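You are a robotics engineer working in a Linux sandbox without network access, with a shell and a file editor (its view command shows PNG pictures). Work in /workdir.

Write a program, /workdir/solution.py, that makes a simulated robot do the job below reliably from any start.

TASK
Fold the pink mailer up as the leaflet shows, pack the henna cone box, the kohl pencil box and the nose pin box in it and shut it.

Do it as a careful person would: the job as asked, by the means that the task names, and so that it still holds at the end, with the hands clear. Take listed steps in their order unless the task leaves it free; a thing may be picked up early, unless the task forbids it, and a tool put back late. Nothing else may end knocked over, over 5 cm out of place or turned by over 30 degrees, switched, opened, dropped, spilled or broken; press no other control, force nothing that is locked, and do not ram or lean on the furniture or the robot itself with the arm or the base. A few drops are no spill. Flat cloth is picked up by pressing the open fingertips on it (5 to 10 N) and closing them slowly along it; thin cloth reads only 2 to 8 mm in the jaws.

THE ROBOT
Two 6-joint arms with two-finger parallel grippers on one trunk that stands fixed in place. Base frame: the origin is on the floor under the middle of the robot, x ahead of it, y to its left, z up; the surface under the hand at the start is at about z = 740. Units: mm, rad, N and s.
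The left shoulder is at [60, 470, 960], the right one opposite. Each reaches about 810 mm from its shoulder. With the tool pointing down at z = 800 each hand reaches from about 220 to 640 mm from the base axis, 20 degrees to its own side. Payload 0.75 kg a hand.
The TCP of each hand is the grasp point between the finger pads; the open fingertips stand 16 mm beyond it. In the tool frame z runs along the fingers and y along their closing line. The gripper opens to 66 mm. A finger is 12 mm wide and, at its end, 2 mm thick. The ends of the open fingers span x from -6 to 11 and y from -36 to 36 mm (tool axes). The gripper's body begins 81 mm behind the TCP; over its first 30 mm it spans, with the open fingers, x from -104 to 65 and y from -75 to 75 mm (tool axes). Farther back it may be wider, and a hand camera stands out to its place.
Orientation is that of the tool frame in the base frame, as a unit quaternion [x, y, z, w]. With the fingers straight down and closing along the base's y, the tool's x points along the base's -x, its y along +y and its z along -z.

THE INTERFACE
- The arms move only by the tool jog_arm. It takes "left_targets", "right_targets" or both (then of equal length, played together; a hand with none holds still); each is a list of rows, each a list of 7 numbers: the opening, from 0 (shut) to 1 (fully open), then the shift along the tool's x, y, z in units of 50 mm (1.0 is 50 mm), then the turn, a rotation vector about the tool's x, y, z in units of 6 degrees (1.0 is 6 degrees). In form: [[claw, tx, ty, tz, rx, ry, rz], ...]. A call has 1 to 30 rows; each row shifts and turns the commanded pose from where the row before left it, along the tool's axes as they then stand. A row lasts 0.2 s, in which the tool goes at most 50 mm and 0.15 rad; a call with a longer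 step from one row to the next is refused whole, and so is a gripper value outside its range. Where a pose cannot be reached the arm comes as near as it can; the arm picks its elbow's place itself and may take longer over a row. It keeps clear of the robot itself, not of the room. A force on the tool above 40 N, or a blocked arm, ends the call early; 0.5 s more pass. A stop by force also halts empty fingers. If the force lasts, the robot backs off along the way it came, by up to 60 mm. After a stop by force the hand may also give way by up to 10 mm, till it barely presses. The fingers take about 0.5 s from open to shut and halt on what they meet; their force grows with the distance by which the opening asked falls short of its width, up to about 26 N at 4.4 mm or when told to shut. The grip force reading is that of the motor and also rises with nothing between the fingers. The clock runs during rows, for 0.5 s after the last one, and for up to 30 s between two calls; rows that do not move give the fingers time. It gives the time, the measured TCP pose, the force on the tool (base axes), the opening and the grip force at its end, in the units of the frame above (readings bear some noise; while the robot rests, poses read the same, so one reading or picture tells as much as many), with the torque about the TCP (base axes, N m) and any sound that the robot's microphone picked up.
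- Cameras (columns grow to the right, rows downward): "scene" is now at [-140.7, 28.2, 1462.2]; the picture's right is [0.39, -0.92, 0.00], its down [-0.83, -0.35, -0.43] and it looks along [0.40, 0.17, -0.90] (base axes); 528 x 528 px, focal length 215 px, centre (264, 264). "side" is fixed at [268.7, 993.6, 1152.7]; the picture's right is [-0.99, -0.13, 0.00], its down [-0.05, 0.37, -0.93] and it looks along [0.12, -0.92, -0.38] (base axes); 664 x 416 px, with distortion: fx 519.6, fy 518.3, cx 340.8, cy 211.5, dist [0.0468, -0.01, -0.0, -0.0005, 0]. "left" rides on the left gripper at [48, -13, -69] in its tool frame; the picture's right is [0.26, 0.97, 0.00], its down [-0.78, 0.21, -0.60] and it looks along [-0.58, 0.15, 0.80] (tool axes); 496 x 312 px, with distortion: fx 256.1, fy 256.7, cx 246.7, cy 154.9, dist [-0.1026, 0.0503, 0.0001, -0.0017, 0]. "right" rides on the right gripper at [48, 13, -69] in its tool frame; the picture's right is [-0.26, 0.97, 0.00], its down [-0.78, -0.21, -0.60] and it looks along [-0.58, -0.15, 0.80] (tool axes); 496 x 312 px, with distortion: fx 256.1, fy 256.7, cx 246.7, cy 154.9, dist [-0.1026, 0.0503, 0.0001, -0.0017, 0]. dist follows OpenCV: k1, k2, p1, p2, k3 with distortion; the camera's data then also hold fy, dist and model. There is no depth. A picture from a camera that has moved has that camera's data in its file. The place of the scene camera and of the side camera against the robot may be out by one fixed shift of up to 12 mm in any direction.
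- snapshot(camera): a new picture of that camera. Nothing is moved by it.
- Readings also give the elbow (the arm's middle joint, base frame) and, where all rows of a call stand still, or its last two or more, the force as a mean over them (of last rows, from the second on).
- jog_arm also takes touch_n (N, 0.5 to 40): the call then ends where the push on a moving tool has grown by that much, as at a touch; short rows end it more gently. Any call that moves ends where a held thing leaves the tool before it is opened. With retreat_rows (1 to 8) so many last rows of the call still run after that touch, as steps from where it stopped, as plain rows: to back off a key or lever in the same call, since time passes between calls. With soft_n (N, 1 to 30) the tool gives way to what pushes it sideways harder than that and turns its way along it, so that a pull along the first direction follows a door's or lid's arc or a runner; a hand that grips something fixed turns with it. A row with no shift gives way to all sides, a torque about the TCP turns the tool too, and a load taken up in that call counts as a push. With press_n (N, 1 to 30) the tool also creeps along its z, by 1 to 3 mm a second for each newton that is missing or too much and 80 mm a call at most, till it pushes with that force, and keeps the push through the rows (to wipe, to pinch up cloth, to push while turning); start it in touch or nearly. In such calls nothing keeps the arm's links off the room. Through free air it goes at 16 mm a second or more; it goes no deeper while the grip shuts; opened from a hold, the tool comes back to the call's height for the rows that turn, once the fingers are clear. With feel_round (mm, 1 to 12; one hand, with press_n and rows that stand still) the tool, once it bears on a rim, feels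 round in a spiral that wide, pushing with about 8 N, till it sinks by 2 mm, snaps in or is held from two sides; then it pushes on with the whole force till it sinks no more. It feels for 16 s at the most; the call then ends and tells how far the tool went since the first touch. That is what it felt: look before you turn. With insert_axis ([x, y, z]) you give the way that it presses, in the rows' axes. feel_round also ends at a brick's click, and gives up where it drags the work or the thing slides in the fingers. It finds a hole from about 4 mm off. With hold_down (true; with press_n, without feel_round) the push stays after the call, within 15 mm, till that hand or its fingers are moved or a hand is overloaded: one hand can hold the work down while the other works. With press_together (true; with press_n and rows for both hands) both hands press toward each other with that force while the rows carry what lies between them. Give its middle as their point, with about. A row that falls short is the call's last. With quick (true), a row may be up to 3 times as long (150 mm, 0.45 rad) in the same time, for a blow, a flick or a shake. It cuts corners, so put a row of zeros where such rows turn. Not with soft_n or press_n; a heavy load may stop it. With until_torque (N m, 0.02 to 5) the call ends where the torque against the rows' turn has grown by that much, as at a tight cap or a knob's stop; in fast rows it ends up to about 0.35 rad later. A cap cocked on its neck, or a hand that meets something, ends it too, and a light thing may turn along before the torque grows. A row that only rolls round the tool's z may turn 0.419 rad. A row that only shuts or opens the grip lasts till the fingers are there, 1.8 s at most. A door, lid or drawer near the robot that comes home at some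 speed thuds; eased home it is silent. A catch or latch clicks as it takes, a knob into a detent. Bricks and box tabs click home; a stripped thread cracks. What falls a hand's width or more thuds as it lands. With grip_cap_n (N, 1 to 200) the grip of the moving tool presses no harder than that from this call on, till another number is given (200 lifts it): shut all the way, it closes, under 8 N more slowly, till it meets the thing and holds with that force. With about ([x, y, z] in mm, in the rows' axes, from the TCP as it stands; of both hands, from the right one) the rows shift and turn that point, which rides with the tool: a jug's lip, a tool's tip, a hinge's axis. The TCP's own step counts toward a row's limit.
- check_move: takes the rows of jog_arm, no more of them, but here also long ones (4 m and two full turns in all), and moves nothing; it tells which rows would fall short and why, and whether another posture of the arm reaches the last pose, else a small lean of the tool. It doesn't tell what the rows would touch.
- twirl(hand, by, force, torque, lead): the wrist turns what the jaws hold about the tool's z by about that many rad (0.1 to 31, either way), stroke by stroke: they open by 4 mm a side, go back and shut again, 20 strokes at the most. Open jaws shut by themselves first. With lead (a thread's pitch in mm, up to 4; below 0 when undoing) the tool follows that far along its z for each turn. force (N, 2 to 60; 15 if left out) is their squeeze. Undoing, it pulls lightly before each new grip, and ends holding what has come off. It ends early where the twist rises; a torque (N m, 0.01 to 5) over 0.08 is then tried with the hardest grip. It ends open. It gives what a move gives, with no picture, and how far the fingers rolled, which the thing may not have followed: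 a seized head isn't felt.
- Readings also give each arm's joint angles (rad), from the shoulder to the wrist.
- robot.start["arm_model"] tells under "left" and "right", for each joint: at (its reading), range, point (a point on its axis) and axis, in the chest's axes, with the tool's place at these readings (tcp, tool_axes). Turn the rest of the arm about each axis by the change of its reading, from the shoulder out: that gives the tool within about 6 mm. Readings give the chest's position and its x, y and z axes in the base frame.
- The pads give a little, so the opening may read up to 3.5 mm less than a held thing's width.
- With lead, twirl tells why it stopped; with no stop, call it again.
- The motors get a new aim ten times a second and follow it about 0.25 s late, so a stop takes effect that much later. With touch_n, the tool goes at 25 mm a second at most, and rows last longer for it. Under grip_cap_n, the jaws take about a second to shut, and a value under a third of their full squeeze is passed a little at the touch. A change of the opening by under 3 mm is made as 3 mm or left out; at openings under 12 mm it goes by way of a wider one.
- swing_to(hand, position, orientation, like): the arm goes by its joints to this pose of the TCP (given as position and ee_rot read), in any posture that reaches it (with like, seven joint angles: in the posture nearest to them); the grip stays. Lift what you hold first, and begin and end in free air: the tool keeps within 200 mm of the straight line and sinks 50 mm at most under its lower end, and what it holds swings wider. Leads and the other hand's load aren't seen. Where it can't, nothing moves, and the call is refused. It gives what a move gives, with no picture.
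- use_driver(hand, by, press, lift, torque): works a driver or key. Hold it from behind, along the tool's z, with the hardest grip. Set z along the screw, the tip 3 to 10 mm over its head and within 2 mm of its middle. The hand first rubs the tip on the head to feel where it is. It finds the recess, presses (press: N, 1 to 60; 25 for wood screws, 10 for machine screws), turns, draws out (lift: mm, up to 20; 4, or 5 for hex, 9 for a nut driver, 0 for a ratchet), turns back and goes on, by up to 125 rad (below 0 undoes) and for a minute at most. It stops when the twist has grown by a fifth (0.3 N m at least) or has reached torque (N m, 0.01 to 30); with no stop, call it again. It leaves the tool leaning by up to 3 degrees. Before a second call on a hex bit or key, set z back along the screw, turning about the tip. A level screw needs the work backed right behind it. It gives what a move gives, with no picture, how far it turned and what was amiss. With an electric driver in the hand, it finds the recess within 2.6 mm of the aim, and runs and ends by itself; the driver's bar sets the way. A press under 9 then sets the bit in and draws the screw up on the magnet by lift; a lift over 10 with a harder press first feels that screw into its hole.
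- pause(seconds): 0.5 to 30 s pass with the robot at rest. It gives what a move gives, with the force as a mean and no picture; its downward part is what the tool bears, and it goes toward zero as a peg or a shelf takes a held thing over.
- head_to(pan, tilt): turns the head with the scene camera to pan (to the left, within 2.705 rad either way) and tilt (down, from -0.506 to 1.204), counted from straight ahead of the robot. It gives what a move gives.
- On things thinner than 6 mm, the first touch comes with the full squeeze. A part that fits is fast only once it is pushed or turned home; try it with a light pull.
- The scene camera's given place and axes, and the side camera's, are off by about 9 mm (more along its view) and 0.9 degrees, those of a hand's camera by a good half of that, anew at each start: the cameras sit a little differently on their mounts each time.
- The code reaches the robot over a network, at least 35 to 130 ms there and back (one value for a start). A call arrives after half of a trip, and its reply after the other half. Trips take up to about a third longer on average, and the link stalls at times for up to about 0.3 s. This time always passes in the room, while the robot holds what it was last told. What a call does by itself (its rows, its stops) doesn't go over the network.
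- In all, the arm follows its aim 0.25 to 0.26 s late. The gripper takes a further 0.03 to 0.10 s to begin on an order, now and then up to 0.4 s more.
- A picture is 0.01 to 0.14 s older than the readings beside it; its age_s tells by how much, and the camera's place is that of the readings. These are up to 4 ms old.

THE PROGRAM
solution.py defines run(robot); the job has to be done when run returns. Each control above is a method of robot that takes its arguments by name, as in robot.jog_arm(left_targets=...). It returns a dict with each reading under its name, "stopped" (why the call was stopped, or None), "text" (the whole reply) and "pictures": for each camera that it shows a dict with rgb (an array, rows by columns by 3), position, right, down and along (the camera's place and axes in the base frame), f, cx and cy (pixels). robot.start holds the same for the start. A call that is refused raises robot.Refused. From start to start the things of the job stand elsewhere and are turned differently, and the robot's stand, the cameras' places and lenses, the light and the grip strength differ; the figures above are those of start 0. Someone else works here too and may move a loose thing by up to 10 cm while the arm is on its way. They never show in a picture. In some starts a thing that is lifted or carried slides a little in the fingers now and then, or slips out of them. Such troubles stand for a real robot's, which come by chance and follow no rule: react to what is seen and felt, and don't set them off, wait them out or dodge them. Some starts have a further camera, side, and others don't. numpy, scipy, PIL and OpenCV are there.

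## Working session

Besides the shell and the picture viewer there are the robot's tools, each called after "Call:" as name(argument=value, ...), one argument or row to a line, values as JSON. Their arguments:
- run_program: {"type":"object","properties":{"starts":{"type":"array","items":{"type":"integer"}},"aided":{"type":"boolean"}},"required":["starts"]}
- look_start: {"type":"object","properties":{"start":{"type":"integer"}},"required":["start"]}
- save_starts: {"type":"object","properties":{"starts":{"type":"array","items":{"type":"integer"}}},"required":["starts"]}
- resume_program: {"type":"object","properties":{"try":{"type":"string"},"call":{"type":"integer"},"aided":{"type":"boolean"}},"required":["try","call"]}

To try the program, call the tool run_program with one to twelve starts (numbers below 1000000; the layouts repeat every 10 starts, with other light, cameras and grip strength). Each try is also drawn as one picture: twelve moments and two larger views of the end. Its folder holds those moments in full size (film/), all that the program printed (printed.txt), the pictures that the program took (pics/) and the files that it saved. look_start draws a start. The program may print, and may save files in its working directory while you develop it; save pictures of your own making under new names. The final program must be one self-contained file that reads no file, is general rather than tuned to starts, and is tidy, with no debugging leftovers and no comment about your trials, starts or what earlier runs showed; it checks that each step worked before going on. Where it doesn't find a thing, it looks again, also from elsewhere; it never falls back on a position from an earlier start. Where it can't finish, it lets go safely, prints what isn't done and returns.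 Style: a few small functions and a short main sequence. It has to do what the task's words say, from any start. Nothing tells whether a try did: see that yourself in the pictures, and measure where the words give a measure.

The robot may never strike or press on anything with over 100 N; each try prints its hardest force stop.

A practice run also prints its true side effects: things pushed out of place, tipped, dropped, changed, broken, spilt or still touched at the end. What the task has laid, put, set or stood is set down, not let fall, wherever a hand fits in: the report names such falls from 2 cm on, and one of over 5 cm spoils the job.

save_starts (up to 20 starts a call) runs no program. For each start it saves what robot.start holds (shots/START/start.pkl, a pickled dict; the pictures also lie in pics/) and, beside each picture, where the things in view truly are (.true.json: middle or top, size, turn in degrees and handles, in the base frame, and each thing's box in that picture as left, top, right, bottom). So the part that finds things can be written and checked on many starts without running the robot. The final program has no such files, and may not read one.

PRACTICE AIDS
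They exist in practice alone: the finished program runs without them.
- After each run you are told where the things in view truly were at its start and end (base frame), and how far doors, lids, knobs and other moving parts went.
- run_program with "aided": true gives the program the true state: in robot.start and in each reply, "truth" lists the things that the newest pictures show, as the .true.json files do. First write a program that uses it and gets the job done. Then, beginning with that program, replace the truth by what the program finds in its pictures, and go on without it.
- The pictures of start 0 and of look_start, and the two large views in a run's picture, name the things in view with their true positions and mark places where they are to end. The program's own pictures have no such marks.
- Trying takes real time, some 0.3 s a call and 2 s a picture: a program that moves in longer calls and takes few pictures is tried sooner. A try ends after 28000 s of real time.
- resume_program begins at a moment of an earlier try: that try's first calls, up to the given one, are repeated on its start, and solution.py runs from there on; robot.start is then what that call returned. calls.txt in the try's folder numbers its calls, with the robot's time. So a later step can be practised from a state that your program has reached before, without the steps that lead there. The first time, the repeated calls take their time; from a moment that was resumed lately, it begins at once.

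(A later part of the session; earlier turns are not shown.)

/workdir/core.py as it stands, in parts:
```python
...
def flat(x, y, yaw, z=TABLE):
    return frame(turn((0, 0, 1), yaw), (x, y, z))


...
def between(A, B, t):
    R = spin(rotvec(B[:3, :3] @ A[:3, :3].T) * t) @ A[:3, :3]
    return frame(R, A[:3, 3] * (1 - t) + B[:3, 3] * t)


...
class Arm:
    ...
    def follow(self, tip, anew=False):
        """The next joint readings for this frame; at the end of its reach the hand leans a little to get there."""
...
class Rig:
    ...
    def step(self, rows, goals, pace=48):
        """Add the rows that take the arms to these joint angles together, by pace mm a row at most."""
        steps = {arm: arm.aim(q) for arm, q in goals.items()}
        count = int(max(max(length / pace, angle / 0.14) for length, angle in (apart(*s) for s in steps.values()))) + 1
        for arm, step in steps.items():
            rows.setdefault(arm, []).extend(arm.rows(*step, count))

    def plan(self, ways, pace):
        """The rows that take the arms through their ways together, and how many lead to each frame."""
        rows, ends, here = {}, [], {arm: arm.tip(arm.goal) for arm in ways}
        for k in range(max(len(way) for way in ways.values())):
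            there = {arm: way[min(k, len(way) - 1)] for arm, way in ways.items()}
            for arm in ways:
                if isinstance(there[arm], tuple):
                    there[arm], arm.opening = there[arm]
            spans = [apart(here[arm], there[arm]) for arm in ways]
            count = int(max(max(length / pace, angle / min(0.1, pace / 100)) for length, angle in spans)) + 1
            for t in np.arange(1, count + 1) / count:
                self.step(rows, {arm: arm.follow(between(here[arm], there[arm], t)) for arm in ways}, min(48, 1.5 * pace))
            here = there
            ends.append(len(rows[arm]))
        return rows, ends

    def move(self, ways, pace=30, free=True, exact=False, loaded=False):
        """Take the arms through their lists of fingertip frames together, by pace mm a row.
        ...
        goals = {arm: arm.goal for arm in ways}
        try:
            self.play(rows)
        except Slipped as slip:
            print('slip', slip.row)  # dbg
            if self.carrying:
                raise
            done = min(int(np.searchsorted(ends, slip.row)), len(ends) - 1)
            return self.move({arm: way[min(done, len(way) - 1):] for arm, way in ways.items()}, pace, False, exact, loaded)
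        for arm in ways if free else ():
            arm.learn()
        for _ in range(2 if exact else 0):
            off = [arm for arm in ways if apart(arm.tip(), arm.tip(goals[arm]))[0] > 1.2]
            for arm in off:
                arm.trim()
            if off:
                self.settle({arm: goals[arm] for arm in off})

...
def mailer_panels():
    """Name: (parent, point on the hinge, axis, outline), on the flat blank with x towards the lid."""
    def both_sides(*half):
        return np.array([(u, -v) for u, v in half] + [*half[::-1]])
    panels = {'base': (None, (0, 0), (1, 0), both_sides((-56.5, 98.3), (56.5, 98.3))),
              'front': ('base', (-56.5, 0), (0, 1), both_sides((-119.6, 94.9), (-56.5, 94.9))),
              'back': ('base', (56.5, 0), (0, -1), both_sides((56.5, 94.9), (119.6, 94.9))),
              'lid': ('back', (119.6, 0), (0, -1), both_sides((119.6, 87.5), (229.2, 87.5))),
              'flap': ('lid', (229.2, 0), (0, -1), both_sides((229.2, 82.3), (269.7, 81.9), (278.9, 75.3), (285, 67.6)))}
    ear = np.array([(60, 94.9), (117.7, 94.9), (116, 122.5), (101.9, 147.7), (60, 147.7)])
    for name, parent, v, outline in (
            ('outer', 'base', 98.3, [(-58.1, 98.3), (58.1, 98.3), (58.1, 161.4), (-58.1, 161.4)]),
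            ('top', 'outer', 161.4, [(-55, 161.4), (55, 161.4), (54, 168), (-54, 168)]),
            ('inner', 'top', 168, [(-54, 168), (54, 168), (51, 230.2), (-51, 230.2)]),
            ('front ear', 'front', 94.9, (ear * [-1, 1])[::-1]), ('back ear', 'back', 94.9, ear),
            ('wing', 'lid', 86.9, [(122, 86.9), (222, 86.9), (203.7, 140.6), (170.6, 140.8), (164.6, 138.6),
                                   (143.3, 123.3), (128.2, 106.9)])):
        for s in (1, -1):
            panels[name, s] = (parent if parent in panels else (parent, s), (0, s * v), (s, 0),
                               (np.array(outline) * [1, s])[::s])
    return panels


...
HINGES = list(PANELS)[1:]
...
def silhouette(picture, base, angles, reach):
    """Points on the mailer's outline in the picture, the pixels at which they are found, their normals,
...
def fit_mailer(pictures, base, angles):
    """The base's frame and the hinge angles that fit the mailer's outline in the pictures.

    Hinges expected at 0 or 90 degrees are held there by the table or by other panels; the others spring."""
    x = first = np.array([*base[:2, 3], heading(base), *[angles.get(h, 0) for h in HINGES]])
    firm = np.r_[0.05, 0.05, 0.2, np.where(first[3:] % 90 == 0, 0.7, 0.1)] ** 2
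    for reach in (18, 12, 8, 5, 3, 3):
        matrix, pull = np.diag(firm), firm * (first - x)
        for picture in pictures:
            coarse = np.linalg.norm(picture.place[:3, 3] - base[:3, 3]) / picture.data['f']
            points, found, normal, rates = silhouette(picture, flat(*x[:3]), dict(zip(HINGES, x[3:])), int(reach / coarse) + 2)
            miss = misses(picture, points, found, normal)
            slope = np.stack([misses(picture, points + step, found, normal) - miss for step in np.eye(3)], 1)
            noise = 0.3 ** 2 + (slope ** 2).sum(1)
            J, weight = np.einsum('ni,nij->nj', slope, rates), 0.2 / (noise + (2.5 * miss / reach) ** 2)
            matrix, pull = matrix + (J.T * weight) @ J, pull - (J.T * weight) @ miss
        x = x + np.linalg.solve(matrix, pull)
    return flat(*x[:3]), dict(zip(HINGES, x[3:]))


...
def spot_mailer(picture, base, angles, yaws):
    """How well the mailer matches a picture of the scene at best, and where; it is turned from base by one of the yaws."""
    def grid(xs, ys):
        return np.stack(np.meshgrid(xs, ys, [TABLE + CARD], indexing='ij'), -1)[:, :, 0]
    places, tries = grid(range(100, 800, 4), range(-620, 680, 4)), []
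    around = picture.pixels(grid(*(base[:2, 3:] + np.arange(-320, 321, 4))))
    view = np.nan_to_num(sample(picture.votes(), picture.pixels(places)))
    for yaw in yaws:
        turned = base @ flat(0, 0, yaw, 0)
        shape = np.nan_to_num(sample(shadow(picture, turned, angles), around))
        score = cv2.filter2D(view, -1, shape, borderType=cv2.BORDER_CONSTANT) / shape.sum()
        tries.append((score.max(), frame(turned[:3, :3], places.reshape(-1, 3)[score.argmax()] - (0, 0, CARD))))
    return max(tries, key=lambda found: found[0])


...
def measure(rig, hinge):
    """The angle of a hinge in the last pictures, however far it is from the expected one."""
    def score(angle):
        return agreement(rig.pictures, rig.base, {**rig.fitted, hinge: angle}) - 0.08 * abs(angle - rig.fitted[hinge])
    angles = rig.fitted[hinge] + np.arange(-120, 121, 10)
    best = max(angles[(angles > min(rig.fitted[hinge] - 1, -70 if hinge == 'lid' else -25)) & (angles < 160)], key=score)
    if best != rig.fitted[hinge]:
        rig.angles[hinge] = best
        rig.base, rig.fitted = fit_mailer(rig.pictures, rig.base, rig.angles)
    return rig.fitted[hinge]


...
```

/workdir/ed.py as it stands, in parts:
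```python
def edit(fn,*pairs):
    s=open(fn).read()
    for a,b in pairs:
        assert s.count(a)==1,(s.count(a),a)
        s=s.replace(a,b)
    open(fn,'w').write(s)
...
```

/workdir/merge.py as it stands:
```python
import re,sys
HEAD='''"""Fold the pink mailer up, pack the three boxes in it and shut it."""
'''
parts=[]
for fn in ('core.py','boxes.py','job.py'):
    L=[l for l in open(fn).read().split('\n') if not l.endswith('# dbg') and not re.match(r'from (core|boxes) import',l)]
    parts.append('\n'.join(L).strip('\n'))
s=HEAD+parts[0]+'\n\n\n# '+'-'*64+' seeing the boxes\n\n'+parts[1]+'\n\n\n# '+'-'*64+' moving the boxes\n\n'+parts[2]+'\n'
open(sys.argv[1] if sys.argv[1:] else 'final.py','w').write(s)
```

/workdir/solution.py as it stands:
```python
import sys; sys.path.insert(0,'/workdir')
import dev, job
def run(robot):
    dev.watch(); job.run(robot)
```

```bash
cd /workdir && sed -n 900,1330p final.py
```

```text
            return rig.look(arm)


def guesses(rig, name):
    """Places where the box may be, each with an arm to look there: where it was left, then where it shows."""
    if name in rig.places:
        yield rig.places[name]
    for x, y in ((0, 0), (-30, 220), (110, -110)):
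        rig.swing({arm: frame(p=(x, y * arm.side, 0)) @ parked(arm) for arm in rig.arms})
        found = [fit for arm in (None, *rig.arms) for fit in spot_box(rig.look(arm), name, TABLE, 30)]
        for _, place in sorted(found, key=lambda fit: fit[0]):
            yield rig.left if place[1, 3] > 0 else rig.right, place


def find_box(rig, name):
    """The arm that is over the box, and the box's frame."""
    for arm, place in guesses(rig, name):
        for _ in range(3):
            picture = look_at(rig, arm, place)
            found = spot_box(picture, name, place[2, 3], 5.5) if picture else []
            if not found:
                break
            before, place = place, found[0][1]
            if apart(before, place)[0] < 30:
                rig.places[name] = arm, place
                return arm, place
    raise Failed(f'the {name} is not to be found')


def grasps(size, most):
    """Fingertip frames for taking a box across its width, in its own frame, the most upright first."""
    leans = itertools.product(range(-most, most + 1, 12), (0, -7, 7) if most > 36 else (0,))
    for along, across in sorted(leans, key=lambda t: abs(t[0]) + 4 * abs(t[1])):
        for yaw in (0, 180) + (90, 270) * (most > 36 and size[0] < JAW - 8):
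            R = turn((0, 0, 1), yaw) @ turn((1, 0, 0), across) @ turn((0, 1, 0), along) @ hand((0, 0, 0))[:3, :3]
            yield frame(R, (4 * R[0, 2], 4 * R[1, 2], 5.5 + abs(along) / 20 + abs(across) / 3))


def plan_shift(arm, size, box, places, most=48):
    """A grasp on the box and the first of the places to which it can take it."""
    for grasp in grasps(size, most):
        for place in places if within_reach(arm, box @ grasp) else ():
            if within_reach(arm, place @ grasp):
                return grasp, place


def take(rig, arm, name, box, grasp):
    """Lift the box; tells whether it is in the hand."""
    tip, size = box @ grasp, BOXES[name][0]
    rig.swing({arm: above(tip, 100)})
    rig.move({arm: [above(tip, 28)]}, pace=20, exact=True)
    if lies_at(rig.look(arm), name, box):
        rig.grip({arm: min(JAW, abs(grasp[:3, 1]) @ size + 24)}, rows=2)
        rig.move({arm: [tip]}, pace=6)
        rig.grip({arm: 0}, rows=3, grip_cap_n=7)
        rig.carrying = arm.gap > 10
    rig.move({arm: [above(tip, 100)]}, pace=15)
    rig.carrying = rig.carrying and arm.gap > 10
    return rig.carrying


def set_down(rig, arm, tip):
    if arm.gap < 10:
        raise Stopped('the box has slipped from the fingers')
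    rig.move({arm: [above(tip, 10)]}, pace=10, exact=True)
    rig.move({arm: [tip]}, pace=4, free=False)
    rig.carrying = False
    rig.grip({arm: min(JAW, arm.gap + 9)}, rows=3, grip_cap_n=200)
    rig.move({arm: [above(tip, 100)]}, pace=12)


def withdraw(rig, arm):
    """After a move that was cut short: lower what the hand holds till it touches, let go and rise."""
    if rig.carrying and arm.gap > arm.opening + 10:
        down = arm.tip()[2, :3] * (TABLE - arm.tip()[2, 3]) / 30
        rig.jog({arm: [[0, *down / 50, 0, 0, 0]] * 30}, touch_n=8)
        rig.recover()
    opening, rig.carrying = min(JAW, arm.gap + 12) if rig.carrying else JAW, False
    rig.grip({arm: opening}, rows=3, grip_cap_n=200)
    rig.move({arm: [above(arm.tip(), max(10, TABLE + 120 - arm.tip()[2, 3]))]}, pace=10, free=False)


@contextlib.contextmanager
def guarded(rig, arm):
    """Take a move that is cut short as a try that has failed."""
    try:
        yield
    except Stopped as stop:
        print(f'The {arm.name} hand lets go to try again: {stop}')
        withdraw(rig, arm)


def room(name, box, blank):
    """How far the box is from being in the way of the blank and of the hands that fold it."""
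    hull = cv2.convexHull(np.float32(np.vstack([panel[3] for panel in PANELS.values()])))
    points = carry(box, np.r_[corners(BOXES[name][0])[::2], [(0, 0, 0)]])
    gaps = [-cv2.pointPolygonTest(hull, p[:2], True) - 25 * t for t in np.linspace(0, 1, 5)
            for p in carry(np.linalg.inv(between(blank, HOME, t)), points)]
    return min(*gaps, abs(box[1, 3] - HOME[1, 3]) - 240)


def free_places(rig, arm, name, box):
    """Places on bare table and out of the mailer's way, on the arm's side; the nearest to the box first."""
    size, picture, found = BOXES[name][0], rig.pictures[0], []
    area = np.array(list(itertools.product(np.linspace(-0.5, 0.5, 15), np.linspace(-0.5, 0.5, 9), [0]))) * np.add(size, 50)
    bare = np.float32((picture.hsv[..., 1] < 0.25) & (picture.hsv[..., 2] > 0.5))
    places = [flat(x, y * arm.side, yaw) for x in range(270, 560, 15) for y in range(265, 540, 15) for yaw in (0, 90)]
    for place in sorted(places, key=lambda place: apart(place, box)[0]):
        if np.all(sample(bare, picture.pixels(carry(place, area))) > 0.5) and room(name, place, rig.base) > 30:
            found += [place, place @ flat(0, 0, 180, 0)]
    return found[:60]


def rake(rig, arm, name, box):
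    """Draw a box that is too far to be gripped towards the shoulder, with the fingertips behind it or else on it."""
    size, place = BOXES[name][0], facing(arm, box)
    depth = np.abs(place[:3, 0] @ box[:3, :3]) @ size / 2
    for (x, w), tilt in itertools.product(((-depth - 16, 9), (0, size[2] - 4)), range(16, 66, 4)):
        first, last = (place @ posed((x + pull, 0, w), tilt, 0) for pull in (0, 64))
        if within_reach(arm, first, 40):
            rig.grip({arm: 26}, rows=1)
            rig.swing({arm: above(first, 40)})
            rig.move({arm: [first, last, above(last, 60)]}, pace=8, free=False)
            rig.places[name] = arm, last @ np.linalg.inv(first) @ box
            return
    raise Failed(f'the {name} is out of reach')


def put_aside(rig, arm, name, box):
    plan = plan_shift(arm, BOXES[name][0], box, free_places(rig, arm, name, box))
    if plan is None:
        return rake(rig, arm, name, box)
    grasp, place = plan
    if take(rig, arm, name, box, grasp):
        rig.swing({arm: above(place @ grasp, 100)})
        rig.places[name] = arm, place
        set_down(rig, arm, place @ grasp)


def clear_way(rig):
    """Put aside the boxes that lie on the blank or on its way to the place of work."""
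    for name in BOXES:
        for _ in range(8):
            park(rig)
            blank = locate(rig)
            arm, box = find_box(rig, name)
            if room(name, box, blank) > 12:
                break
            with guarded(rig, arm):
                put_aside(rig, arm, name, box)
        else:
            raise Failed(f'the {name} is in the way')


def put_in(rig, arm, name, box, grasp, inside):
    if take(rig, arm, name, box, grasp):
        over = above(inside @ grasp, 100 - inside[2, 3])
        rig.swing({arm: rig.base @ frame(p=(-25, 235 * arm.side, 0)) @ over})
        rig.move({arm: [rig.base @ frame(p=(-10, 0, 0)) @ over]}, pace=20)
        rig.places[name] = arm, locate(rig) @ inside
        rig.move({arm: [above(rig.base @ over, -25)]}, pace=10, exact=True)
        set_down(rig, arm, rig.base @ inside @ grasp)


def pack_box(rig, name, level, most):
    """Lay the box along the middle of the mailer at this level, with the hand leaning by most degrees or less."""
    size = BOXES[name][0]
    for _ in range(8):
        park(rig)
        mailer = locate(rig)
        arm, box = find_box(rig, name)
        if np.all(np.abs(carry(np.linalg.inv(mailer) @ box, corners(size))[:, :2]) < (46, 80)):
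            return
        plan = plan_shift(arm, size, box, [mailer @ flat(0, 0, yaw, level) for yaw in (90, 270)], most)
        with guarded(rig, arm):
            if plan is None:
                put_aside(rig, arm, name, box)
            else:
                put_in(rig, arm, name, box, plan[0], np.linalg.inv(mailer) @ plan[1])
    raise Failed(f'the {name} is not in the mailer')


def pack(rig):
    level = CARD
    for name, most in zip(BOXES, (12, 24, 36)):
        pack_box(rig, name, level, most)
        level += BOXES[name][0][2]
    park(rig)


# ---------------------------------------------------------------- holding the mailer

def approach(rig, arm, spot, height):
    """Bring the hand over this spot of the mailer, wherever that lies by then; gives the spot's frame."""
    for _ in range(4):
        before = rig.base
        rig.swing({arm: above(before @ spot, height)})
        if near(before, locate(rig), 12):
            return rig.base @ spot
    raise Failed('the mailer does not lie still')


def slide(rig, spots, force):
    """Take the mailer to the place of work under fingertips that press on these spots."""
    rig.move({arm: [arm.pressing(between(rig.base, HOME, t) @ spot, (0, 0, -force)) for t in np.linspace(0, 1, 10)]
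              for arm, spot in spots.items()}, pace=8, free=False)
    for _ in range(2):
        lack = {arm: (HOME @ spot - arm.tip())[:3, 3] * (1, 1, 0) for arm, spot in spots.items()}
        rig.move({arm: [frame(p=lack[arm]) @ arm.tip(arm.goal)] for arm in spots}, pace=4, free=False)
    rig.base = HOME


def drag_spot(arm, blank):
    for tilt, u in itertools.product((15, 30, 42), (30, 83, -30, 185)):
        spot = posed((u, 122 * arm.side, 6), tilt, 100 * arm.side)
        way = [above(between(blank, HOME, t) @ spot, -25) for t in (0, 0.3, 0.6, 1)]
        if way[0][0, 3] > 295 and all(within_reach(arm, tip, 85) for tip in way):
            return spot
    raise Failed('the mailer is out of reach')


def drag(rig, blank):
    """Slide the flat blank to the place of work with both hands."""
    spots = {arm: drag_spot(arm, blank) for arm in rig.arms}
    rig.grip({arm: JAW for arm in spots}, rows=1)
    rig.swing({arm: above(blank @ spot, 60) for arm, spot in spots.items()})
    rig.move({arm: [above(blank @ spot, 6)] for arm, spot in spots.items()}, exact=True)
    if near(blank, locate(rig), 15):
        rig.move({arm: [arm.pressing(rig.base @ spot, (0, 0, -10))] for arm, spot in spots.items()}, pace=3, free=False)
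        slide(rig, spots, 10)
        blank = HOME
    for height, pace in ((12, 5), (60, 30)):
        rig.move({arm: [above(blank @ spot, height)] for arm, spot in spots.items()}, pace, free=False)


def lay_out(rig):
    """Clear the blank, draw it to the place of work and calibrate there once more."""
    for _ in range(9):
        if not (rig.places and all(room(name, box, rig.base) > 0 for name, (_, box) in rig.places.items())):
            clear_way(rig)
        elif not near(rig.base, HOME, 9):
            drag(rig, rig.base)
        elif len(rig.surveys) == 1:
            survey(rig)
        else:
            return
        park(rig)
        locate(rig)
    raise Failed('the mailer could not be drawn to the place of work')


def press_down(rig, arm, force):
    tip = above(arm.pinned, 4)
    rig.move({arm: [tip, arm.pressing(tip, (0, 0, -force))]}, pace=3, free=False)


def pin(rig, arm, spot, force=24, height=110):
    """Hold the mailer down with the open fingertips on this spot."""
    rig.grip({arm: JAW}, rows=1, grip_cap_n=200)
    for _ in range(4):
        arm.pinned = tip = approach(rig, arm, spot, height)
        rig.move({arm: [above(tip, 10)]}, exact=True)
        press_down(rig, arm, force)
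        if near(tip, locate(rig) @ spot, 15):
            if near(rig.base, HOME, 30):
                return
            slide(rig, {arm: above(spot, 4)}, 12)
            arm.pinned = HOME @ spot
        unpin(rig, arm)
    raise Failed('the mailer cannot be held down')


def unpin(rig, arm, height=110):
    rig.move({arm: [above(arm.pinned, 14)]}, pace=5, free=False)
    rig.move({arm: [above(arm.pinned, height)]})


def astride(s, v, w, tilt=0, gap=0, u=0, back=0):
    """The hand across a side wall, its inner fingertip v from the middle at the height w.

    It leans outwards by tilt and towards the robot by back; a gap below 0 places the outer fingertip."""
    tip = hand((u, s * v, w), lean(tilt, 90 * s)) @ frame(turn((0, -1, 0), back))
    return tip @ frame(p=(0, s * gap / 2, 0))


@contextlib.contextmanager
def hold_side(rig, arm):
    """Pinch a finished side wall and press it down on the table."""
    rig.grip({arm: 34}, rows=1, grip_cap_n=200)
    tip = approach(rig, arm, astride(arm.side, 95, 36, u=-11, back=30), 70)
    rig.move({arm: [above(tip, 40), tip]}, pace=12)
    rig.grip({arm: 0}, rows=3)
    if arm.gap < 4:
        raise Failed('a side wall is not between the fingers')
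    rig.bear(arm, (0, 0, -14))
    yield
    let_go(rig, arm)
    park(rig)


def sideways(arm, v, w):
    """The open hand pointing at its side wall, with the fingertips level."""
    return posed((0, v * arm.side, w), 71, 90 * arm.side)


def square_up(rig):
    """Take the folded mailer between the fingertips of both hands, and set it straight at the place of work.

    Its frame is then known by the right hand's touch."""
    def both(base, v, height=0):
        return {arm: base @ sideways(arm, v, 52 + height) for arm in rig.arms}
    rig.grip({arm: JAW for arm in rig.arms}, rows=1, grip_cap_n=200)
    for _ in range(4):
        before = rig.base
        rig.swing(both(before, 122, 60))
        if near(before, locate(rig), 12):
            break
    for base, v, pace in ((rig.base, 122, 15), (rig.base, 97, 4), (HOME, 97, 4)):
        rig.move({arm: [tip] for arm, tip in both(base, v).items()}, pace, free=False)
    rig.move({rig.left: [both(HOME, 125)[rig.left]]}, pace=4, free=False)
    felt = rig.right.tip() @ np.linalg.inv(sideways(rig.right, 101.3, 0))
    rig.move({arm: [both(HOME, 125, height)[arm] for height in (0, 60)] for arm in rig.arms}, pace=15, free=False)
    park(rig)
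    seen = locate(rig)
    rig.base = flat(seen[0, 3], felt[1, 3], heading(seen))


@contextlib.contextmanager
def hold_top(rig, arm):
    """Press on the narrow top of a side wall, clear of the way of the wing."""
    aim = 92.5
    for _ in range(4):
        square_up(rig)
        arm.pinned = rig.base @ sideways(arm, aim, 69)
        rig.swing({arm: rig.base @ sideways(arm, 125, 110)})
        rig.move({arm: [above(arm.pinned, 25), above(arm.pinned, 7)]}, pace=8, exact=True)
        press_down(rig, arm, 26)
        _, v, w = np.abs(carry(np.linalg.inv(rig.base), arm.tip()[:3, 3]))
        if abs(v - 93.6) < 2.2 and w > 60:
            break
        aim += np.clip(93.6 - v, -1.5, 1.5)
        leave_top(rig, arm)
    else:
        raise Failed('the mailer cannot be held down')
    yield
    leave_top(rig, arm)


def leave_top(rig, arm):
    rig.move({arm: [above(arm.tip(), 14), rig.base @ sideways(arm, 125, 100)]}, pace=6, free=False)
    park(rig)


def let_go(rig, arm, height=70):
    rig.move({arm: [arm.tip()]}, pace=6, free=False)
    rig.grip({arm: 30}, rows=3, grip_cap_n=200)
    rig.move({arm: [above(arm.tip(), height)]}, pace=10)


# ---------------------------------------------------------------- front wall and ears

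def stands(rig, wanted, slack=20):
    """Look whether the hinges stand at about the wanted angles."""
    before = dict(rig.angles)
    rig.angles.update(wanted)
    locate(rig, before)
    found = {hinge: measure(rig, hinge) for hinge in wanted}
    amiss = {hinge: angle for hinge, angle in found.items() if abs(angle - wanted[hinge]) > slack}
    rig.angles.update(amiss)
    return not amiss


def achieve(rig, step, arm, wanted, slack=20, hold=None):
    """Do the step with this arm, while the other may hold the mailer, till the hinges stand at the wanted angles."""
    for _ in range(3):
        allowed = 5
        with hold(rig, rig.other(arm)) if hold else contextlib.nullcontext(), guarded(rig, arm):
            step(rig, arm)
            allowed = slack
        if stands(rig, wanted, allowed):
            return
    raise Failed(f"the {arm.name} hand could not {step.__name__.replace('_', ' ')}")


def set_crease(rig):
    """Card springs back less after it has been held bent for a while."""
    rig.robot.pause(seconds=4)


def by_finger(tip, side, gap=JAW):
    """The hand's frame that puts the finger on that side where the tip frame has the middle."""
    return tip @ frame(p=(0, -np.sign(tip[:3, 1] @ side) * gap / 2, 0))


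def crease(u, v, towards):
    """A frame on a crease, with its y pointing out along the panel in that compass direction."""
    return flat(u, v, towards - 90, 0)


def polar(r, degrees, behind=0):
    """A place in a crease's frame, r along the raised panel and so far behind its middle."""
    return carry(frame(turn((1, 0, 0), degrees), (0, 0, CARD / 2)), (0, r, -behind))


def upright(p, camera, tilt=5.5, gap=JAW):
    """The hand astride a crease, leaning outwards by tilt, with its outer fingertip at p."""
    return by_finger(hand(p, lean(tilt, 90), (camera, 0, 0)), (0, 1, 0), gap)


def path(keys, steps):
    """Rows of numbers, with so many more filled in between each and the next."""
    keys = np.array(keys, float)
    return [a + (b - a) * k / steps for a, b in zip(keys, keys[1:]) for k in range(steps)] + [keys[-1]]


def hover(rig, arm, M, r, camera):
    """Open the hand and bring it over the free edge of the panel that reaches r from the crease M."""
    rig.grip({arm: JAW}, rows=2, grip_cap_n=200)
    rig.swing({arm: M @ upright((0, r + 5, 75), camera)})


def lift_edge(rig, arm, M, r, camera, squeeze, last):
    """Press one finger's pad against the edge of a lying panel and raise it; tells if it is still there."""
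    def at(v, w):
        return M @ upright((0, v, w), camera)
    hover(rig, arm, M, r, camera)
    rig.move({arm: [at(r + 5, 9)]})
    for w in range(0, -7, -1):
        rig.move({arm: [at(r + 5, w)]}, pace=2, free=False)
        if arm.force[2] > 4.5:
            break
```

```bash
cd /workdir && sed -n 1330,1769p final.py; cat ed.py
```

```text
            break
    rig.grip({arm: 0}, rows=3, grip_cap_n=squeeze)
    rig.move({arm: [at(r + 5, 2)]}, pace=1.5, free=False)
    for a in range(9, last + 1, 9):
        way = [at(*polar(r, a + k)[1:] + (16 - 2 * squeeze, 0.5)) for k in (-6, -3, 0)]
        rig.move({arm: way}, pace=1.5 + a / 30, free=False)
        if arm.gap < 6:
            break
    rig.grip({arm: 0}, rows=3)
    return arm.gap > 1.2


def kink(rig, arm, place, r, camera, last=27):
    """Bend a flat panel a little, so that its edge stays clear of the table; tells whether it came up."""
    lifted = any(lift_edge(rig, arm, locate(rig) @ place, r, camera, squeeze, last) and arm.gap > 2
                 for squeeze in (5, 6.5, 5.5))
    if lifted:
        set_crease(rig)
    hover(rig, arm, rig.base @ place, r, camera)
    return lifted


def stand_up(rig, arm, place, r, camera, held):
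    """Stand up the kinked panel at this crease of the blank; it stays between the fingers, at the angles in held."""
    rig.angles.update({hinge: min(angle, 8) for hinge, angle in held.items()})
    for squeeze in (5.5, 7, 6, 8, 5, 7):
        M = locate(rig) @ place
        if lift_edge(rig, arm, M, r, camera, squeeze, 54):
            w = min(arm.tip(arm.goal)[2, 3] - TABLE, r - 10)
            rig.move({arm: [M @ upright((0, -6, w), camera, gap=0)]}, pace=6, free=False)
        if arm.gap > 1.2:
            rig.grip({arm: 16}, rows=1)
            rig.move({arm: [M @ upright((0, 6, 0.65 * r), camera, gap=16)]}, pace=5, free=False)
            rig.grip({arm: 0}, rows=2)
            if arm.gap > 0.5:
                rig.angles.update(held)
                return locate(rig) @ place
        hover(rig, arm, M, r, camera)
    raise Failed('a panel could not be lifted')


def fold_over(rig, arm, M, r, camera, last, tilt=5.5):
    """Push the panel that stands between the fingers over to the last angle, and let it spring back."""
    def at(a, r=r):
        return M @ upright(polar(r, a, 2), camera, np.interp(a, (90, 145), (5.5, tilt)), 28)
    way = [at(a) for a in (*range(90, last - 5, 15), last)]
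    rig.move({arm: [(way[0], 28)]}, pace=5, free=False)
    rig.push(arm, way[1:], settle=1)
    set_crease(rig)
    rig.move({arm: way[-2::-1] + [at(70), at(60, r + 35), above(at(60, r + 35), 30)]}, pace=12, free=False)


def kink_front(rig):
    """Kink the front wall. Where it is too stiff to come up by its lying edge, an ear gives a better hold."""
    left, right = rig.arms
    for _ in range(4):
        pin(rig, right, posed((50, -30, 3), 40, -80, 180), 25, 90)
        if kink(rig, left, crease(-56.5, 20, 180), 63.1, -1):
            return
        park(rig, left)
        unpin(rig, right, 40)
        pin(rig, right, posed((-5, 60, 3), 38, -80, 180), 25, 90)
        if kink(rig, left, crease(-78, 94.9, 90), 52.8, -1, 18):
            kink(rig, left, crease(-56.5, 111, 180), 60.2, -1)
        unpin(rig, right, 40)
    raise Failed('the front wall cannot be lifted')


def fold_front(rig, arm):
    M = stand_up(rig, arm, crease(-56.5, 20, 180), 63.1, -1, {'front': 80, ('front ear', 1): -3, ('front ear', -1): -3})
    fold_over(rig, arm, M, 43, -1, 146)


def fold_front_ear(rig, arm):
    s = arm.side

    def behind(a):
        p = carry(folded(('front ear', s), {'front': 84, ('front ear', s): a}), (-70.5, s * 136.9, -0.5))
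        return rig.base @ posed(p, 45, np.interp(a, (-10, 70), (100, 70)) * s, -90 * s)
    start = frame(p=(-8, 0, 0)) @ behind(-35)
    rig.grip({arm: 0}, rows=1)
    rig.swing({arm: above(start, 100)})
    rig.move({arm: [start, behind(-35)]})
    rig.move({arm: [behind(a) for a in range(-15, 80, 15)]}, pace=10, free=False)
    rig.push(arm, [behind(a) for a in (90, 105, 120, 130, 136, 140)])
    set_crease(rig)
    rig.move({arm: [behind(a) for a in (120, 100, 80, 60)] + [above(behind(50), 90)]}, pace=12, free=False)


def fold_back_ear(rig, arm):
    s = arm.side
    edge = crease(84, 94.9 * s, 90 * s), 52.8, -s
    kink(rig, arm, *edge)
    fold_over(rig, arm, stand_up(rig, arm, *edge, {('back ear', s): 84}), 40, -s, 154, 20)


def fold_front_and_ears(rig):
    kink_front(rig)
    achieve(rig, fold_front, rig.left, {'front': 83})
    unpin(rig, rig.right, 20)
    for arm in rig.arms:
        s, other = arm.side, rig.other(arm)
        pin(rig, other, posed((50, -45 * s, 3), 25, -60 * s, 180))
        achieve(rig, fold_front_ear, arm, {('front ear', s): 84}, 60)
        achieve(rig, fold_back_ear, arm, {('back ear', s): 87})
        park(rig, arm)
        unpin(rig, other)
    park(rig)


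# ---------------------------------------------------------------- back wall and side walls

def straighten_front(rig, arm):
    def at(a):
        return rig.base @ posed(carry(folded('front', {'front': a}), (-104.5, 60, -1)), 25, 180)
    rig.grip({arm: 0}, rows=1)
    rig.swing({arm: above(at(60), 80)})
    rig.move({arm: [at(60)]})
    rig.push(arm, [at(a) for a in (75, 85, 93)], pace=5, settle=1)
    set_crease(rig)
    rig.move({arm: [at(65), above(at(60), 80)]}, pace=8, free=False)


def behind_side(rig, arm, outer, inner, tilt, x=42, gap=28):
    """The hand with its outer finger behind a side wall's free end, x from its crease, at these angles."""
    s = arm.side
    angles = {('outer', s): outer, ('top', s): inner / 2, ('inner', s): inner / 2}
    _, v, w = carry(folded(('inner', s), angles), (0, s * (168 + x), -1))
    return rig.base @ astride(s, s * v, w, tilt, -gap)


def raise_side(rig, arm):
    """Take a side wall by its free end, lying or already bent up, and draw it upright."""
    s, outer = arm.side, rig.angles.get(('outer', arm.side), 0)

    def held(a):
        return rig.base @ astride(s, 98.3 + 66 * np.cos(np.radians(a)), 30 + 61 * np.sin(np.radians(a)))
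    if outer < 15:
        stand_up(rig, arm, crease(0, 164.5 * s, 90 * s), 65.7, -s, {('outer', s): 5, ('top', s): 18, ('inner', s): 68})
        rig.grip({arm: 16}, rows=2)
        rig.move({arm: [held(0)]}, pace=5, free=False)
    else:
        inner = rig.fitted['top', s] + rig.fitted['inner', s]
        far, close = (behind_side(rig, arm, outer, inner, np.clip(90 - outer - inner, 0, 55), x, 0) for x in (110, 20))
        rig.grip({arm: JAW}, rows=1, grip_cap_n=200)
        rig.swing({arm: far})
        rig.move({arm: [close]}, pace=12, free=False)
    rig.grip({arm: 0}, rows=3, grip_cap_n=12)
    rig.push(arm, [held(a) for a in np.linspace(min(outer + 15, 90), 90, 6)], pace=6)
    rig.grip({arm: 14}, rows=2)


def crease_side(rig, arm):
    """Raise a side wall, and bend it inwards at all its creases."""
    def at(*key):
        return behind_side(rig, arm, *key)
    raise_side(rig, arm)
    rig.move({arm: [(at(90, 5, 3, 28), 28)]}, pace=4, free=False)
    rig.push(arm, [at(90, *k) for k in ((20, 10, 32), (40, 20, 37), (60, 30), (82, 40), (105, 30), (125, 20))], pace=6)
    set_crease(rig)
    rig.move({arm: [at(85, 110, 25), at(70, 95, 30), at(55, 80, 30), at(45, 70, 30)]}, pace=8, free=False)
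    rig.move({arm: [above(arm.tip(arm.goal), 50)]})
    rig.angles['top', arm.side] = 7


def take_back_ear(rig):
    """Grip the right back ear, as a handle for the back wall; gives the hand's frame for each angle of that wall."""
    arm = rig.right
    for _ in range(3):
        def at(a, base=rig.base):
            p = carry(folded('back', {'back': a}), (101, -94.9, 34))
            return base @ posed(p, np.interp(a, (66, 100), (3, 43)), 180, 180)
        rig.grip({arm: 40}, rows=1, grip_cap_n=200)
        rig.swing({arm: above(at(0), 70)})
        rig.move({arm: [at(0)]}, pace=15)
        rig.grip({arm: 0}, rows=3, grip_cap_n=12)
        if arm.gap > 0.5:
            return at
        let_go(rig, arm)
        locate(rig)
    raise Failed('the back ear is not between the fingers')


def raise_back(rig):
    """Raise the back wall by its ear; the right hand keeps it up and holds the mailer down."""
    left, right = rig.arms
    pin(rig, left, posed((6, 25, 3), 15, 180, 180), height=120)
    at = take_back_ear(rig)
    rig.push(right, [at(a) for a in (10, 20, 30, 40, 50, 60, 66, 66)], pace=6, stride=3)
    rig.grip({right: 0}, rows=3, grip_cap_n=200)
    rig.move({right: [right.pressing(at(66), (0, 0, -14))]}, pace=3, free=False)
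    unpin(rig, left, 75)
    rig.move({left: [frame(p=(0, 25, 140)) @ left.pinned]})
    park(rig, left)
    for angles in ((75, 83), (92,), (100,)):
        rig.move({right: [right.pressing(at(a), (0, 0, -14)) for a in angles]}, pace=5, free=False)
    rig.angles['lid'] = -1
    if not stands(rig, {'back': 88}):
        raise Failed('the back wall is not up')


def close_side(rig, arm):
    """Roll a side wall in over the ears, and keep it pinched."""
    s, rig.clicked = arm.side, False
    keys = path([(147, 84, 212, 10), (111, 93, 174, 14), (70, 87, 131, 21), (58, 77, 104, 24), (57, 68, 100, 18),
                 (59, 52, 100, 8), (65, 39, 100, 2), (75, 33, 100, 0), (89, 31, 100, 0)], 2)

    def at(inner, w, outer, tilt):
        gap = min(JAW, (outer - inner) / np.cos(np.radians(tilt)))
        return rig.base @ astride(s, inner, w, tilt, gap, -11, 30), gap
    for _ in range(3):
        with guarded(rig, arm):
            rig.grip({arm: JAW}, rows=1, grip_cap_n=200)
            rig.swing({arm: above(at(*keys[0])[0], 45)})
            rig.move({arm: [at(*keys[0])]})
            rig.push(arm, [at(*key) for key in keys[1:]], pace=5, stride=1)
            rig.grip({arm: 0})
            if not 5 < arm.gap < 18:
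                raise Stopped('the side wall is caught')
            return rig.angles.update({('outer', s): 90, ('top', s): 55, ('inner', s): 123,
                                      ('front ear', s): 90, ('back ear', s): 90})
        locate(rig)
    raise Failed(f'the {arm.name} side wall does not close')


def bend_lid_back(rig, arm):
    """Crease the lid backwards, out of the hands' way."""
    def at(a):
        p = carry(folded('lid', {'back': 90, 'lid': -a}), (211.6, -45, CARD + 2))
        return rig.base @ posed(p, np.interp(a, (0, 80), (44, 25)), np.interp(a, (0, 80), (-165, -135)))
    rig.grip({arm: 0}, rows=1)
    rig.swing({arm: frame(p=(-15, 0, 0)) @ at(-12)})
    rig.move({arm: [at(a) for a in range(-10, 101, 10)]}, pace=12, free=False)
    set_crease(rig)
    rig.move({arm: [at(a) for a in range(90, 29, -10)]}, pace=15, free=False)


def press_top(rig, arm, most=35):
    """Press on the top of the side wall that the other hand pinches, with the flank of the shut fingers."""
    other, s = rig.other(arm), -arm.side
    rig.grip({arm: 0}, rows=1, grip_cap_n=200)
    rig.bear(other, (0, 0, -18))
    wall = carry(np.linalg.inv(rig.base), other.tip()[:3, 3])[1]

    def at(beyond, w):
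        return rig.base @ posed((15, wall + s * beyond, w), 68, -90 * s, -96 * s)
    rig.swing({arm: at(-75, 150)})
    rig.move({arm: [at(-35, 88), at(11, 80)]}, pace=10, exact=True)
    rig.move({arm: [at(11, 68)]}, pace=3, free=False)
    rig.grip({other: 0}, rows=2, grip_cap_n=10)
    with contextlib.suppress(Stopped):
        for force in (20, 28, 34, 39, 43, 47, 50, 53, 56):
            rig.bear(arm, force * np.array([0.13, 0.22 * s, -1]))
            if arm.force[2] > (31 if rig.clicked else most) or s * (arm.tip() - other.tip())[1, 3] < 4:
                break
        rig.move({arm: [at(11, 72)]}, pace=3, free=False)
    rig.move({arm: [at(11, 84)]}, pace=3, free=False)
    rig.move({arm: [at(-75, 150)]}, pace=15)
    rig.grip({other: 0}, rows=2, grip_cap_n=200)


def latch_side(rig, arm):
    """Have the other hand press the side wall that this one pinches, till its tabs click into the base."""
    for most in (35, 42, 42):
        press_top(rig, rig.other(arm), most)
        rig.angles.update({('top', arm.side): 87, ('inner', arm.side): 93, 'front': 88})
        locate(rig)
        if rig.clicked:
            return
    raise Failed(f'the tabs of the {arm.name} side wall do not click')


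def fold_walls(rig):
    left, right = rig.arms
    pin(rig, right, posed((40, -40, 3), 25, -60, 180))
    achieve(rig, crease_side, left, {('outer', 1): 48, ('inner', 1): 65}, 13)
    achieve(rig, straighten_front, left, {'front': 84})
    park(rig, left)
    unpin(rig, right)
    park(rig)
    raise_back(rig)
    close_side(rig, left)
    let_go(rig, right)
    locate(rig)
    achieve(rig, bend_lid_back, right, {'lid': -51})
    latch_side(rig, left)
    achieve(rig, crease_side, right, {('outer', -1): 46, ('inner', -1): 61}, 13)
    close_side(rig, right)
    let_go(rig, left)
    park(rig, left)
    locate(rig)
    latch_side(rig, right)
    let_go(rig, right)
    park(rig)
    for arm in rig.arms:
        with hold_side(rig, arm):
            press_top(rig, rig.other(arm))
    if not stands(rig, {('outer', 1): 90, ('outer', -1): 90, 'back': 90, 'front': 90}):
        raise Failed('the walls have sprung open')


# ---------------------------------------------------------------- the lid

def fold_wing(rig, arm):
    """Turn a wing of the lid up between loose fingers, then squeeze it over from the side."""
    s = arm.side
    lid = locate(rig) @ folded('lid', rig.fitted)

    def around(a, r=14):
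        out = polar(1, a) - polar(0, a)
        return lid @ crease(176, 86.9 * s, 90 * s) @ hand(polar(r, a), -out - (skew * s, 0, 0), (-s, 0, 0))

    def across(y, z, tilt, gap):
        tip = by_finger(hand((0, y, z), lean(90 - tilt, 90), (-s, 0, 0)), (0, 0, 1), gap)
        return lid @ crease(186, 86.9 * s, 90 * s) @ tip, gap
    for skew in (0.6, 0.5, 0.4, 0.3, 0.2, 0.1, 0):
        if all(within_reach(arm, frame(p=(6, 0, 0)) @ around(a), 0) for a in (0, 105)):
            break
    rig.grip({arm: 44}, rows=1, grip_cap_n=200)
    rig.swing({arm: above(around(0, 80), 70)})
    if rig.fitted['wing', s] < 30:
        rig.move({arm: [around(0, 80), around(0)]}, pace=15)
        rig.grip({arm: 8}, rows=3)
        rig.move({arm: [around(a) for a in range(15, 106, 15)]}, pace=8, free=False)
        rig.robot.pause(seconds=2)
        rig.move({arm: [(around(a), 22) for a in (90, 70, 50)] + [around(50, 75)]}, pace=12, free=False)
    rig.move({arm: [(around(15, 90), 46), across(75, 25, 8, 46)]})
    for key in ((30, 25, 6, 46), (14, 33, 3, 48), (0, 37, 0, 48), (-16, 36, 0, 42), (-34, 33, 0, 35), (-56, 25, 0, 25)):
        rig.move({arm: [across(*key)]}, pace=6, free=False)
    set_crease(rig)
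    rig.move({arm: [across(-56, 63.5, 0, JAW)]}, pace=6, free=False)
    rig.move({arm: [across(39, 63.5, 0, JAW), above(across(39, 63.5, 0, JAW)[0], 80)]}, pace=15)


def fold_wings(rig):
    for arm in rig.arms:
        square_up(rig)
        rig.angles['lid'] = -46
        achieve(rig, fold_wing, arm, {('wing', arm.side): 89}, 12, hold_side)


def behind_lid(rig, a):
    """The shut left hand behind the lid's edge, with the lid at the angle a."""
    p = carry(folded('lid', {'back': 90, 'lid': a}), (207.6, 62, np.interp(a, (0, 70), (-10, -4))))
    return rig.base @ posed(p, np.interp(a, (-20, 70), (78, 45)), 90)


def raise_lid(rig, arm):
    first = behind_lid(rig, min(-64, rig.fitted['lid'] - 14))
    rig.grip({arm: 0}, rows=1)
    rig.swing({arm: above(first, 60) @ frame(p=(0, 0, -70))})
    rig.move({arm: [first @ frame(p=(0, 0, -60)), first]}, pace=20)
    rig.move({arm: [behind_lid(rig, a) for a in (*range(-50, 1, 10), 5)]}, pace=10, free=False)
    rig.move({arm: [behind_lid(rig, -15), frame(p=(0, 60, 40)) @ behind_lid(rig, -15)]}, pace=15, free=False)


def crease_flap(rig, arm):
    """Bend the tuck flap between loose fingers, which reach over its free edge."""
    def around(lid, flap, skew=16, r=8, v=-15):
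        tip = hand((229.2 + r, v, CARD / 2), turn((0, 0, 1), skew) @ (-1, 0, 0), (0, 1, 0))
        return rig.base @ folded('flap', {'back': 90, 'lid': lid, 'flap': flap}) @ tip

    def over_edge(r):
        return frame(around(0, 0, 42)[:3, :3], around(rig.fitted['lid'], rig.fitted['flap'], 0, r, 20)[:3, 3])
    keys = [around(*key) for key in path([(-8, 0, 35), (-12, 25, 22), (-20, 55, 16), (-32, 88, 16), (-45, 122, 16)], 2)]
    rig.grip({arm: JAW}, rows=1)
    rig.swing({arm: over_edge(81)})
    rig.move({arm: [over_edge(38), around(-8, 0, 35, 38), keys[0]]}, pace=12, free=False)
    rig.grip({arm: 7}, rows=3)
    rig.push(arm, keys[1:], pace=8, stride=1)
    set_crease(rig)
    rig.move({arm: [around(-22, 102), around(0, 82), (around(0, 68), 28)]}, pace=10, free=False)
    rig.move({arm: [around(0, 68, r=68)]}, pace=12, free=False)
    rig.move({arm: [frame(p=(0, 130, 0)) @ around(0, 68, r=68)]})


def lower_lid(rig, arm):
    """Crease the lid forwards, so that it rests half shut."""
    first = behind_lid(rig, -36)
    rig.grip({arm: 0}, rows=1)
    rig.swing({arm: first @ frame(p=(0, 0, -75))})
    rig.move({arm: [first]}, pace=20)
    rig.move({arm: [behind_lid(rig, a) for a in range(-30, 61, 10)]}, pace=10, free=False)
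    rig.push(arm, [behind_lid(rig, a) for a in (66, 72)], pace=5, stride=1, settle=1)
    set_crease(rig)
    rig.move({arm: [behind_lid(rig, a) for a in range(60, 9, -10)]}, pace=15, free=False)
    rig.move({arm: [above(arm.tip(arm.goal), 25)]})


def tuck_flap(rig, arm):
    """With one finger on the lid, bend the flap under with the other, lead it behind the front wall and press the lid home."""
    def at(lid, flap=0):
        angles = {'back': 90, 'lid': lid, 'flap': flap}
        rear = carry(folded('lid', angles), (196.2, -25, -0.5))
        front = carry(folded('flap', angles), (262.2, -25, 0)) if flap else rear - (61, 0, 12)
        tip = hand((rear + front) / 2, np.cross((0, 1, 0), rear - front), (0, 1, 0)) @ frame(turn((0, -1, 0), 22))
        return rig.base @ tip @ frame(p=(0, 0, -1)), np.linalg.norm(rear - front)
    keys = [at(*key) for key in path([(37, 62), (42, 80), (45, 96), (46, 110), (54, 111), (62, 111), (71, 108)], 2)]
    rig.grip({arm: keys[0][1]}, rows=1)
    rig.swing({arm: above(keys[0][0], 55)})
    rig.move({arm: keys[:1]}, pace=10)
    rig.push(arm, keys[1:] + [at(a) for a in (72, 80, 86, 90, 92)], pace=4, stride=1)
    rig.bear(arm, (0, 0, -18))
    set_crease(rig)
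    rig.move({arm: [at(80)]}, pace=5, free=False)
    rig.move({arm: [above(at(80)[0], 70)]})


def shut(rig):
    for step, wanted, slack in ((raise_lid, {'lid': -16}, 20), (crease_flap, {'flap': 66}, 25),
                                (lower_lid, {'lid': 33}, 20), (tuck_flap, {'lid': 91, 'flap': 90}, 12)):
        achieve(rig, step, rig.left, wanted, slack, hold_top)
    rig.robot.pause(seconds=3)
    if not stands(rig, {'lid': 91}, 12):
        raise Failed('the lid does not stay shut')


# ---------------------------------------------------------------- the job

STAGES = {'finding the mailer': get_ready,
          'laying it out': lay_out,
          'folding the front wall and the ears': fold_front_and_ears,
          'folding the back and side walls': fold_walls,
          'folding the wings': fold_wings,
          'packing the boxes': pack,
          'shutting the lid': shut}


def run(robot):
    rig = Rig(robot)
    for k, stage in enumerate(STAGES.values()):
        try:
            stage(rig)
        except (Failed, robot.Refused) as trouble:
            print(f"Stopped: {trouble}. Not done: {', '.join(list(STAGES)[k:])}.")
            for arm in rig.arms:
                with contextlib.suppress(Failed, robot.Refused):
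                    withdraw(rig, arm)
            return
    print('The mailer is folded, packed and shut.')
def edit(fn,*pairs):
    s=open(fn).read()
    for a,b in pairs:
        assert s.count(a)==1,(s.count(a),a)
        s=s.replace(a,b)
    open(fn,'w').write(s)
def func(fn,name,new):
    """replace top-level def name (with decorator-less start) by new text"""
    import re
    s=open(fn).read();i=s.index(f'\ndef {name}(')+1;j=s.index('\n\n\n',i)
    open(fn,'w').write(s[:i]+new.strip('\n')+s[j:])
```

```bash
cd /workdir && cat > e89.py <<'EOF'
from ed import edit
edit('core.py',
("""                self.step(rows, {arm: arm.follow(between(here[arm], there[arm], t)) for arm in ways}, min(48, 1.5 * pace))
""","""                goals = {arm: arm.follow(between(here[arm], there[arm], t)) for arm in ways}
                self.step(rows, goals, min(48, 1.5 * pace))
"""),
("""            return self.move({arm: way[min(done, len(way) - 1):] for arm, way in ways.items()}, pace, False, exact, loaded)
""","""            rest = {arm: way[min(done, len(way) - 1):] for arm, way in ways.items()}
            return self.move(rest, pace, False, exact, loaded)
"""),
("""(278.9, 75.3), (285, 67.6)))}
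""","""(278.9, 75.3),
                                                              (285, 67.6)))}
"""),
("""            points, found, normal, rates = silhouette(picture, flat(*x[:3]), dict(zip(HINGES, x[3:])), int(reach / coarse) + 2)
""","""            points, found, normal, rates = silhouette(picture, flat(*x[:3]), dict(zip(HINGES, x[3:])),
                                                      int(reach / coarse) + 2)
"""),
('''"""How well the mailer matches a picture of the scene at best, and where; it is turned from base by one of the yaws."""''',
 '''"""How well and where the mailer best matches a picture of the scene, turned from base by one of the yaws."""'''),
("""    best = max(angles[(angles > min(rig.fitted[hinge] - 1, -70 if hinge == 'lid' else -25)) & (angles < 160)], key=score)
""","""    least = min(rig.fitted[hinge] - 1, -70 if hinge == 'lid' else -25)
    best = max(angles[(angles > least) & (angles < 160)], key=score)
"""))
edit('job.py',
("""    area = np.array(list(itertools.product(np.linspace(-0.5, 0.5, 15), np.linspace(-0.5, 0.5, 9), [0]))) * np.add(size, 50)
""","""    area = list(itertools.product(np.linspace(-0.5, 0.5, 15), np.linspace(-0.5, 0.5, 9), [0])) * np.add(size, 50)
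"""),
('''"""With one finger on the lid, bend the flap under with the other, lead it behind the front wall and press the lid home."""''',
 '''"""With one finger on the lid, bend the flap under with the other, lead it behind the front wall and press."""'''))
EOF
python e89.py && python merge.py solution.py && awk 'length>120 {print FILENAME": "FNR": "length}' solution.py; python -c "
import solution, numpy as np, itertools
print((list(itertools.product(np.linspace(-0.5, 0.5, 15), np.linspace(-0.5, 0.5, 9), [0])) * np.add((1,2,3), 50)).shape)"; grep -n "truth\|dbg\|open(" solution.py; cp solution.py sol_089.py
```

```text
(135, 3)
```

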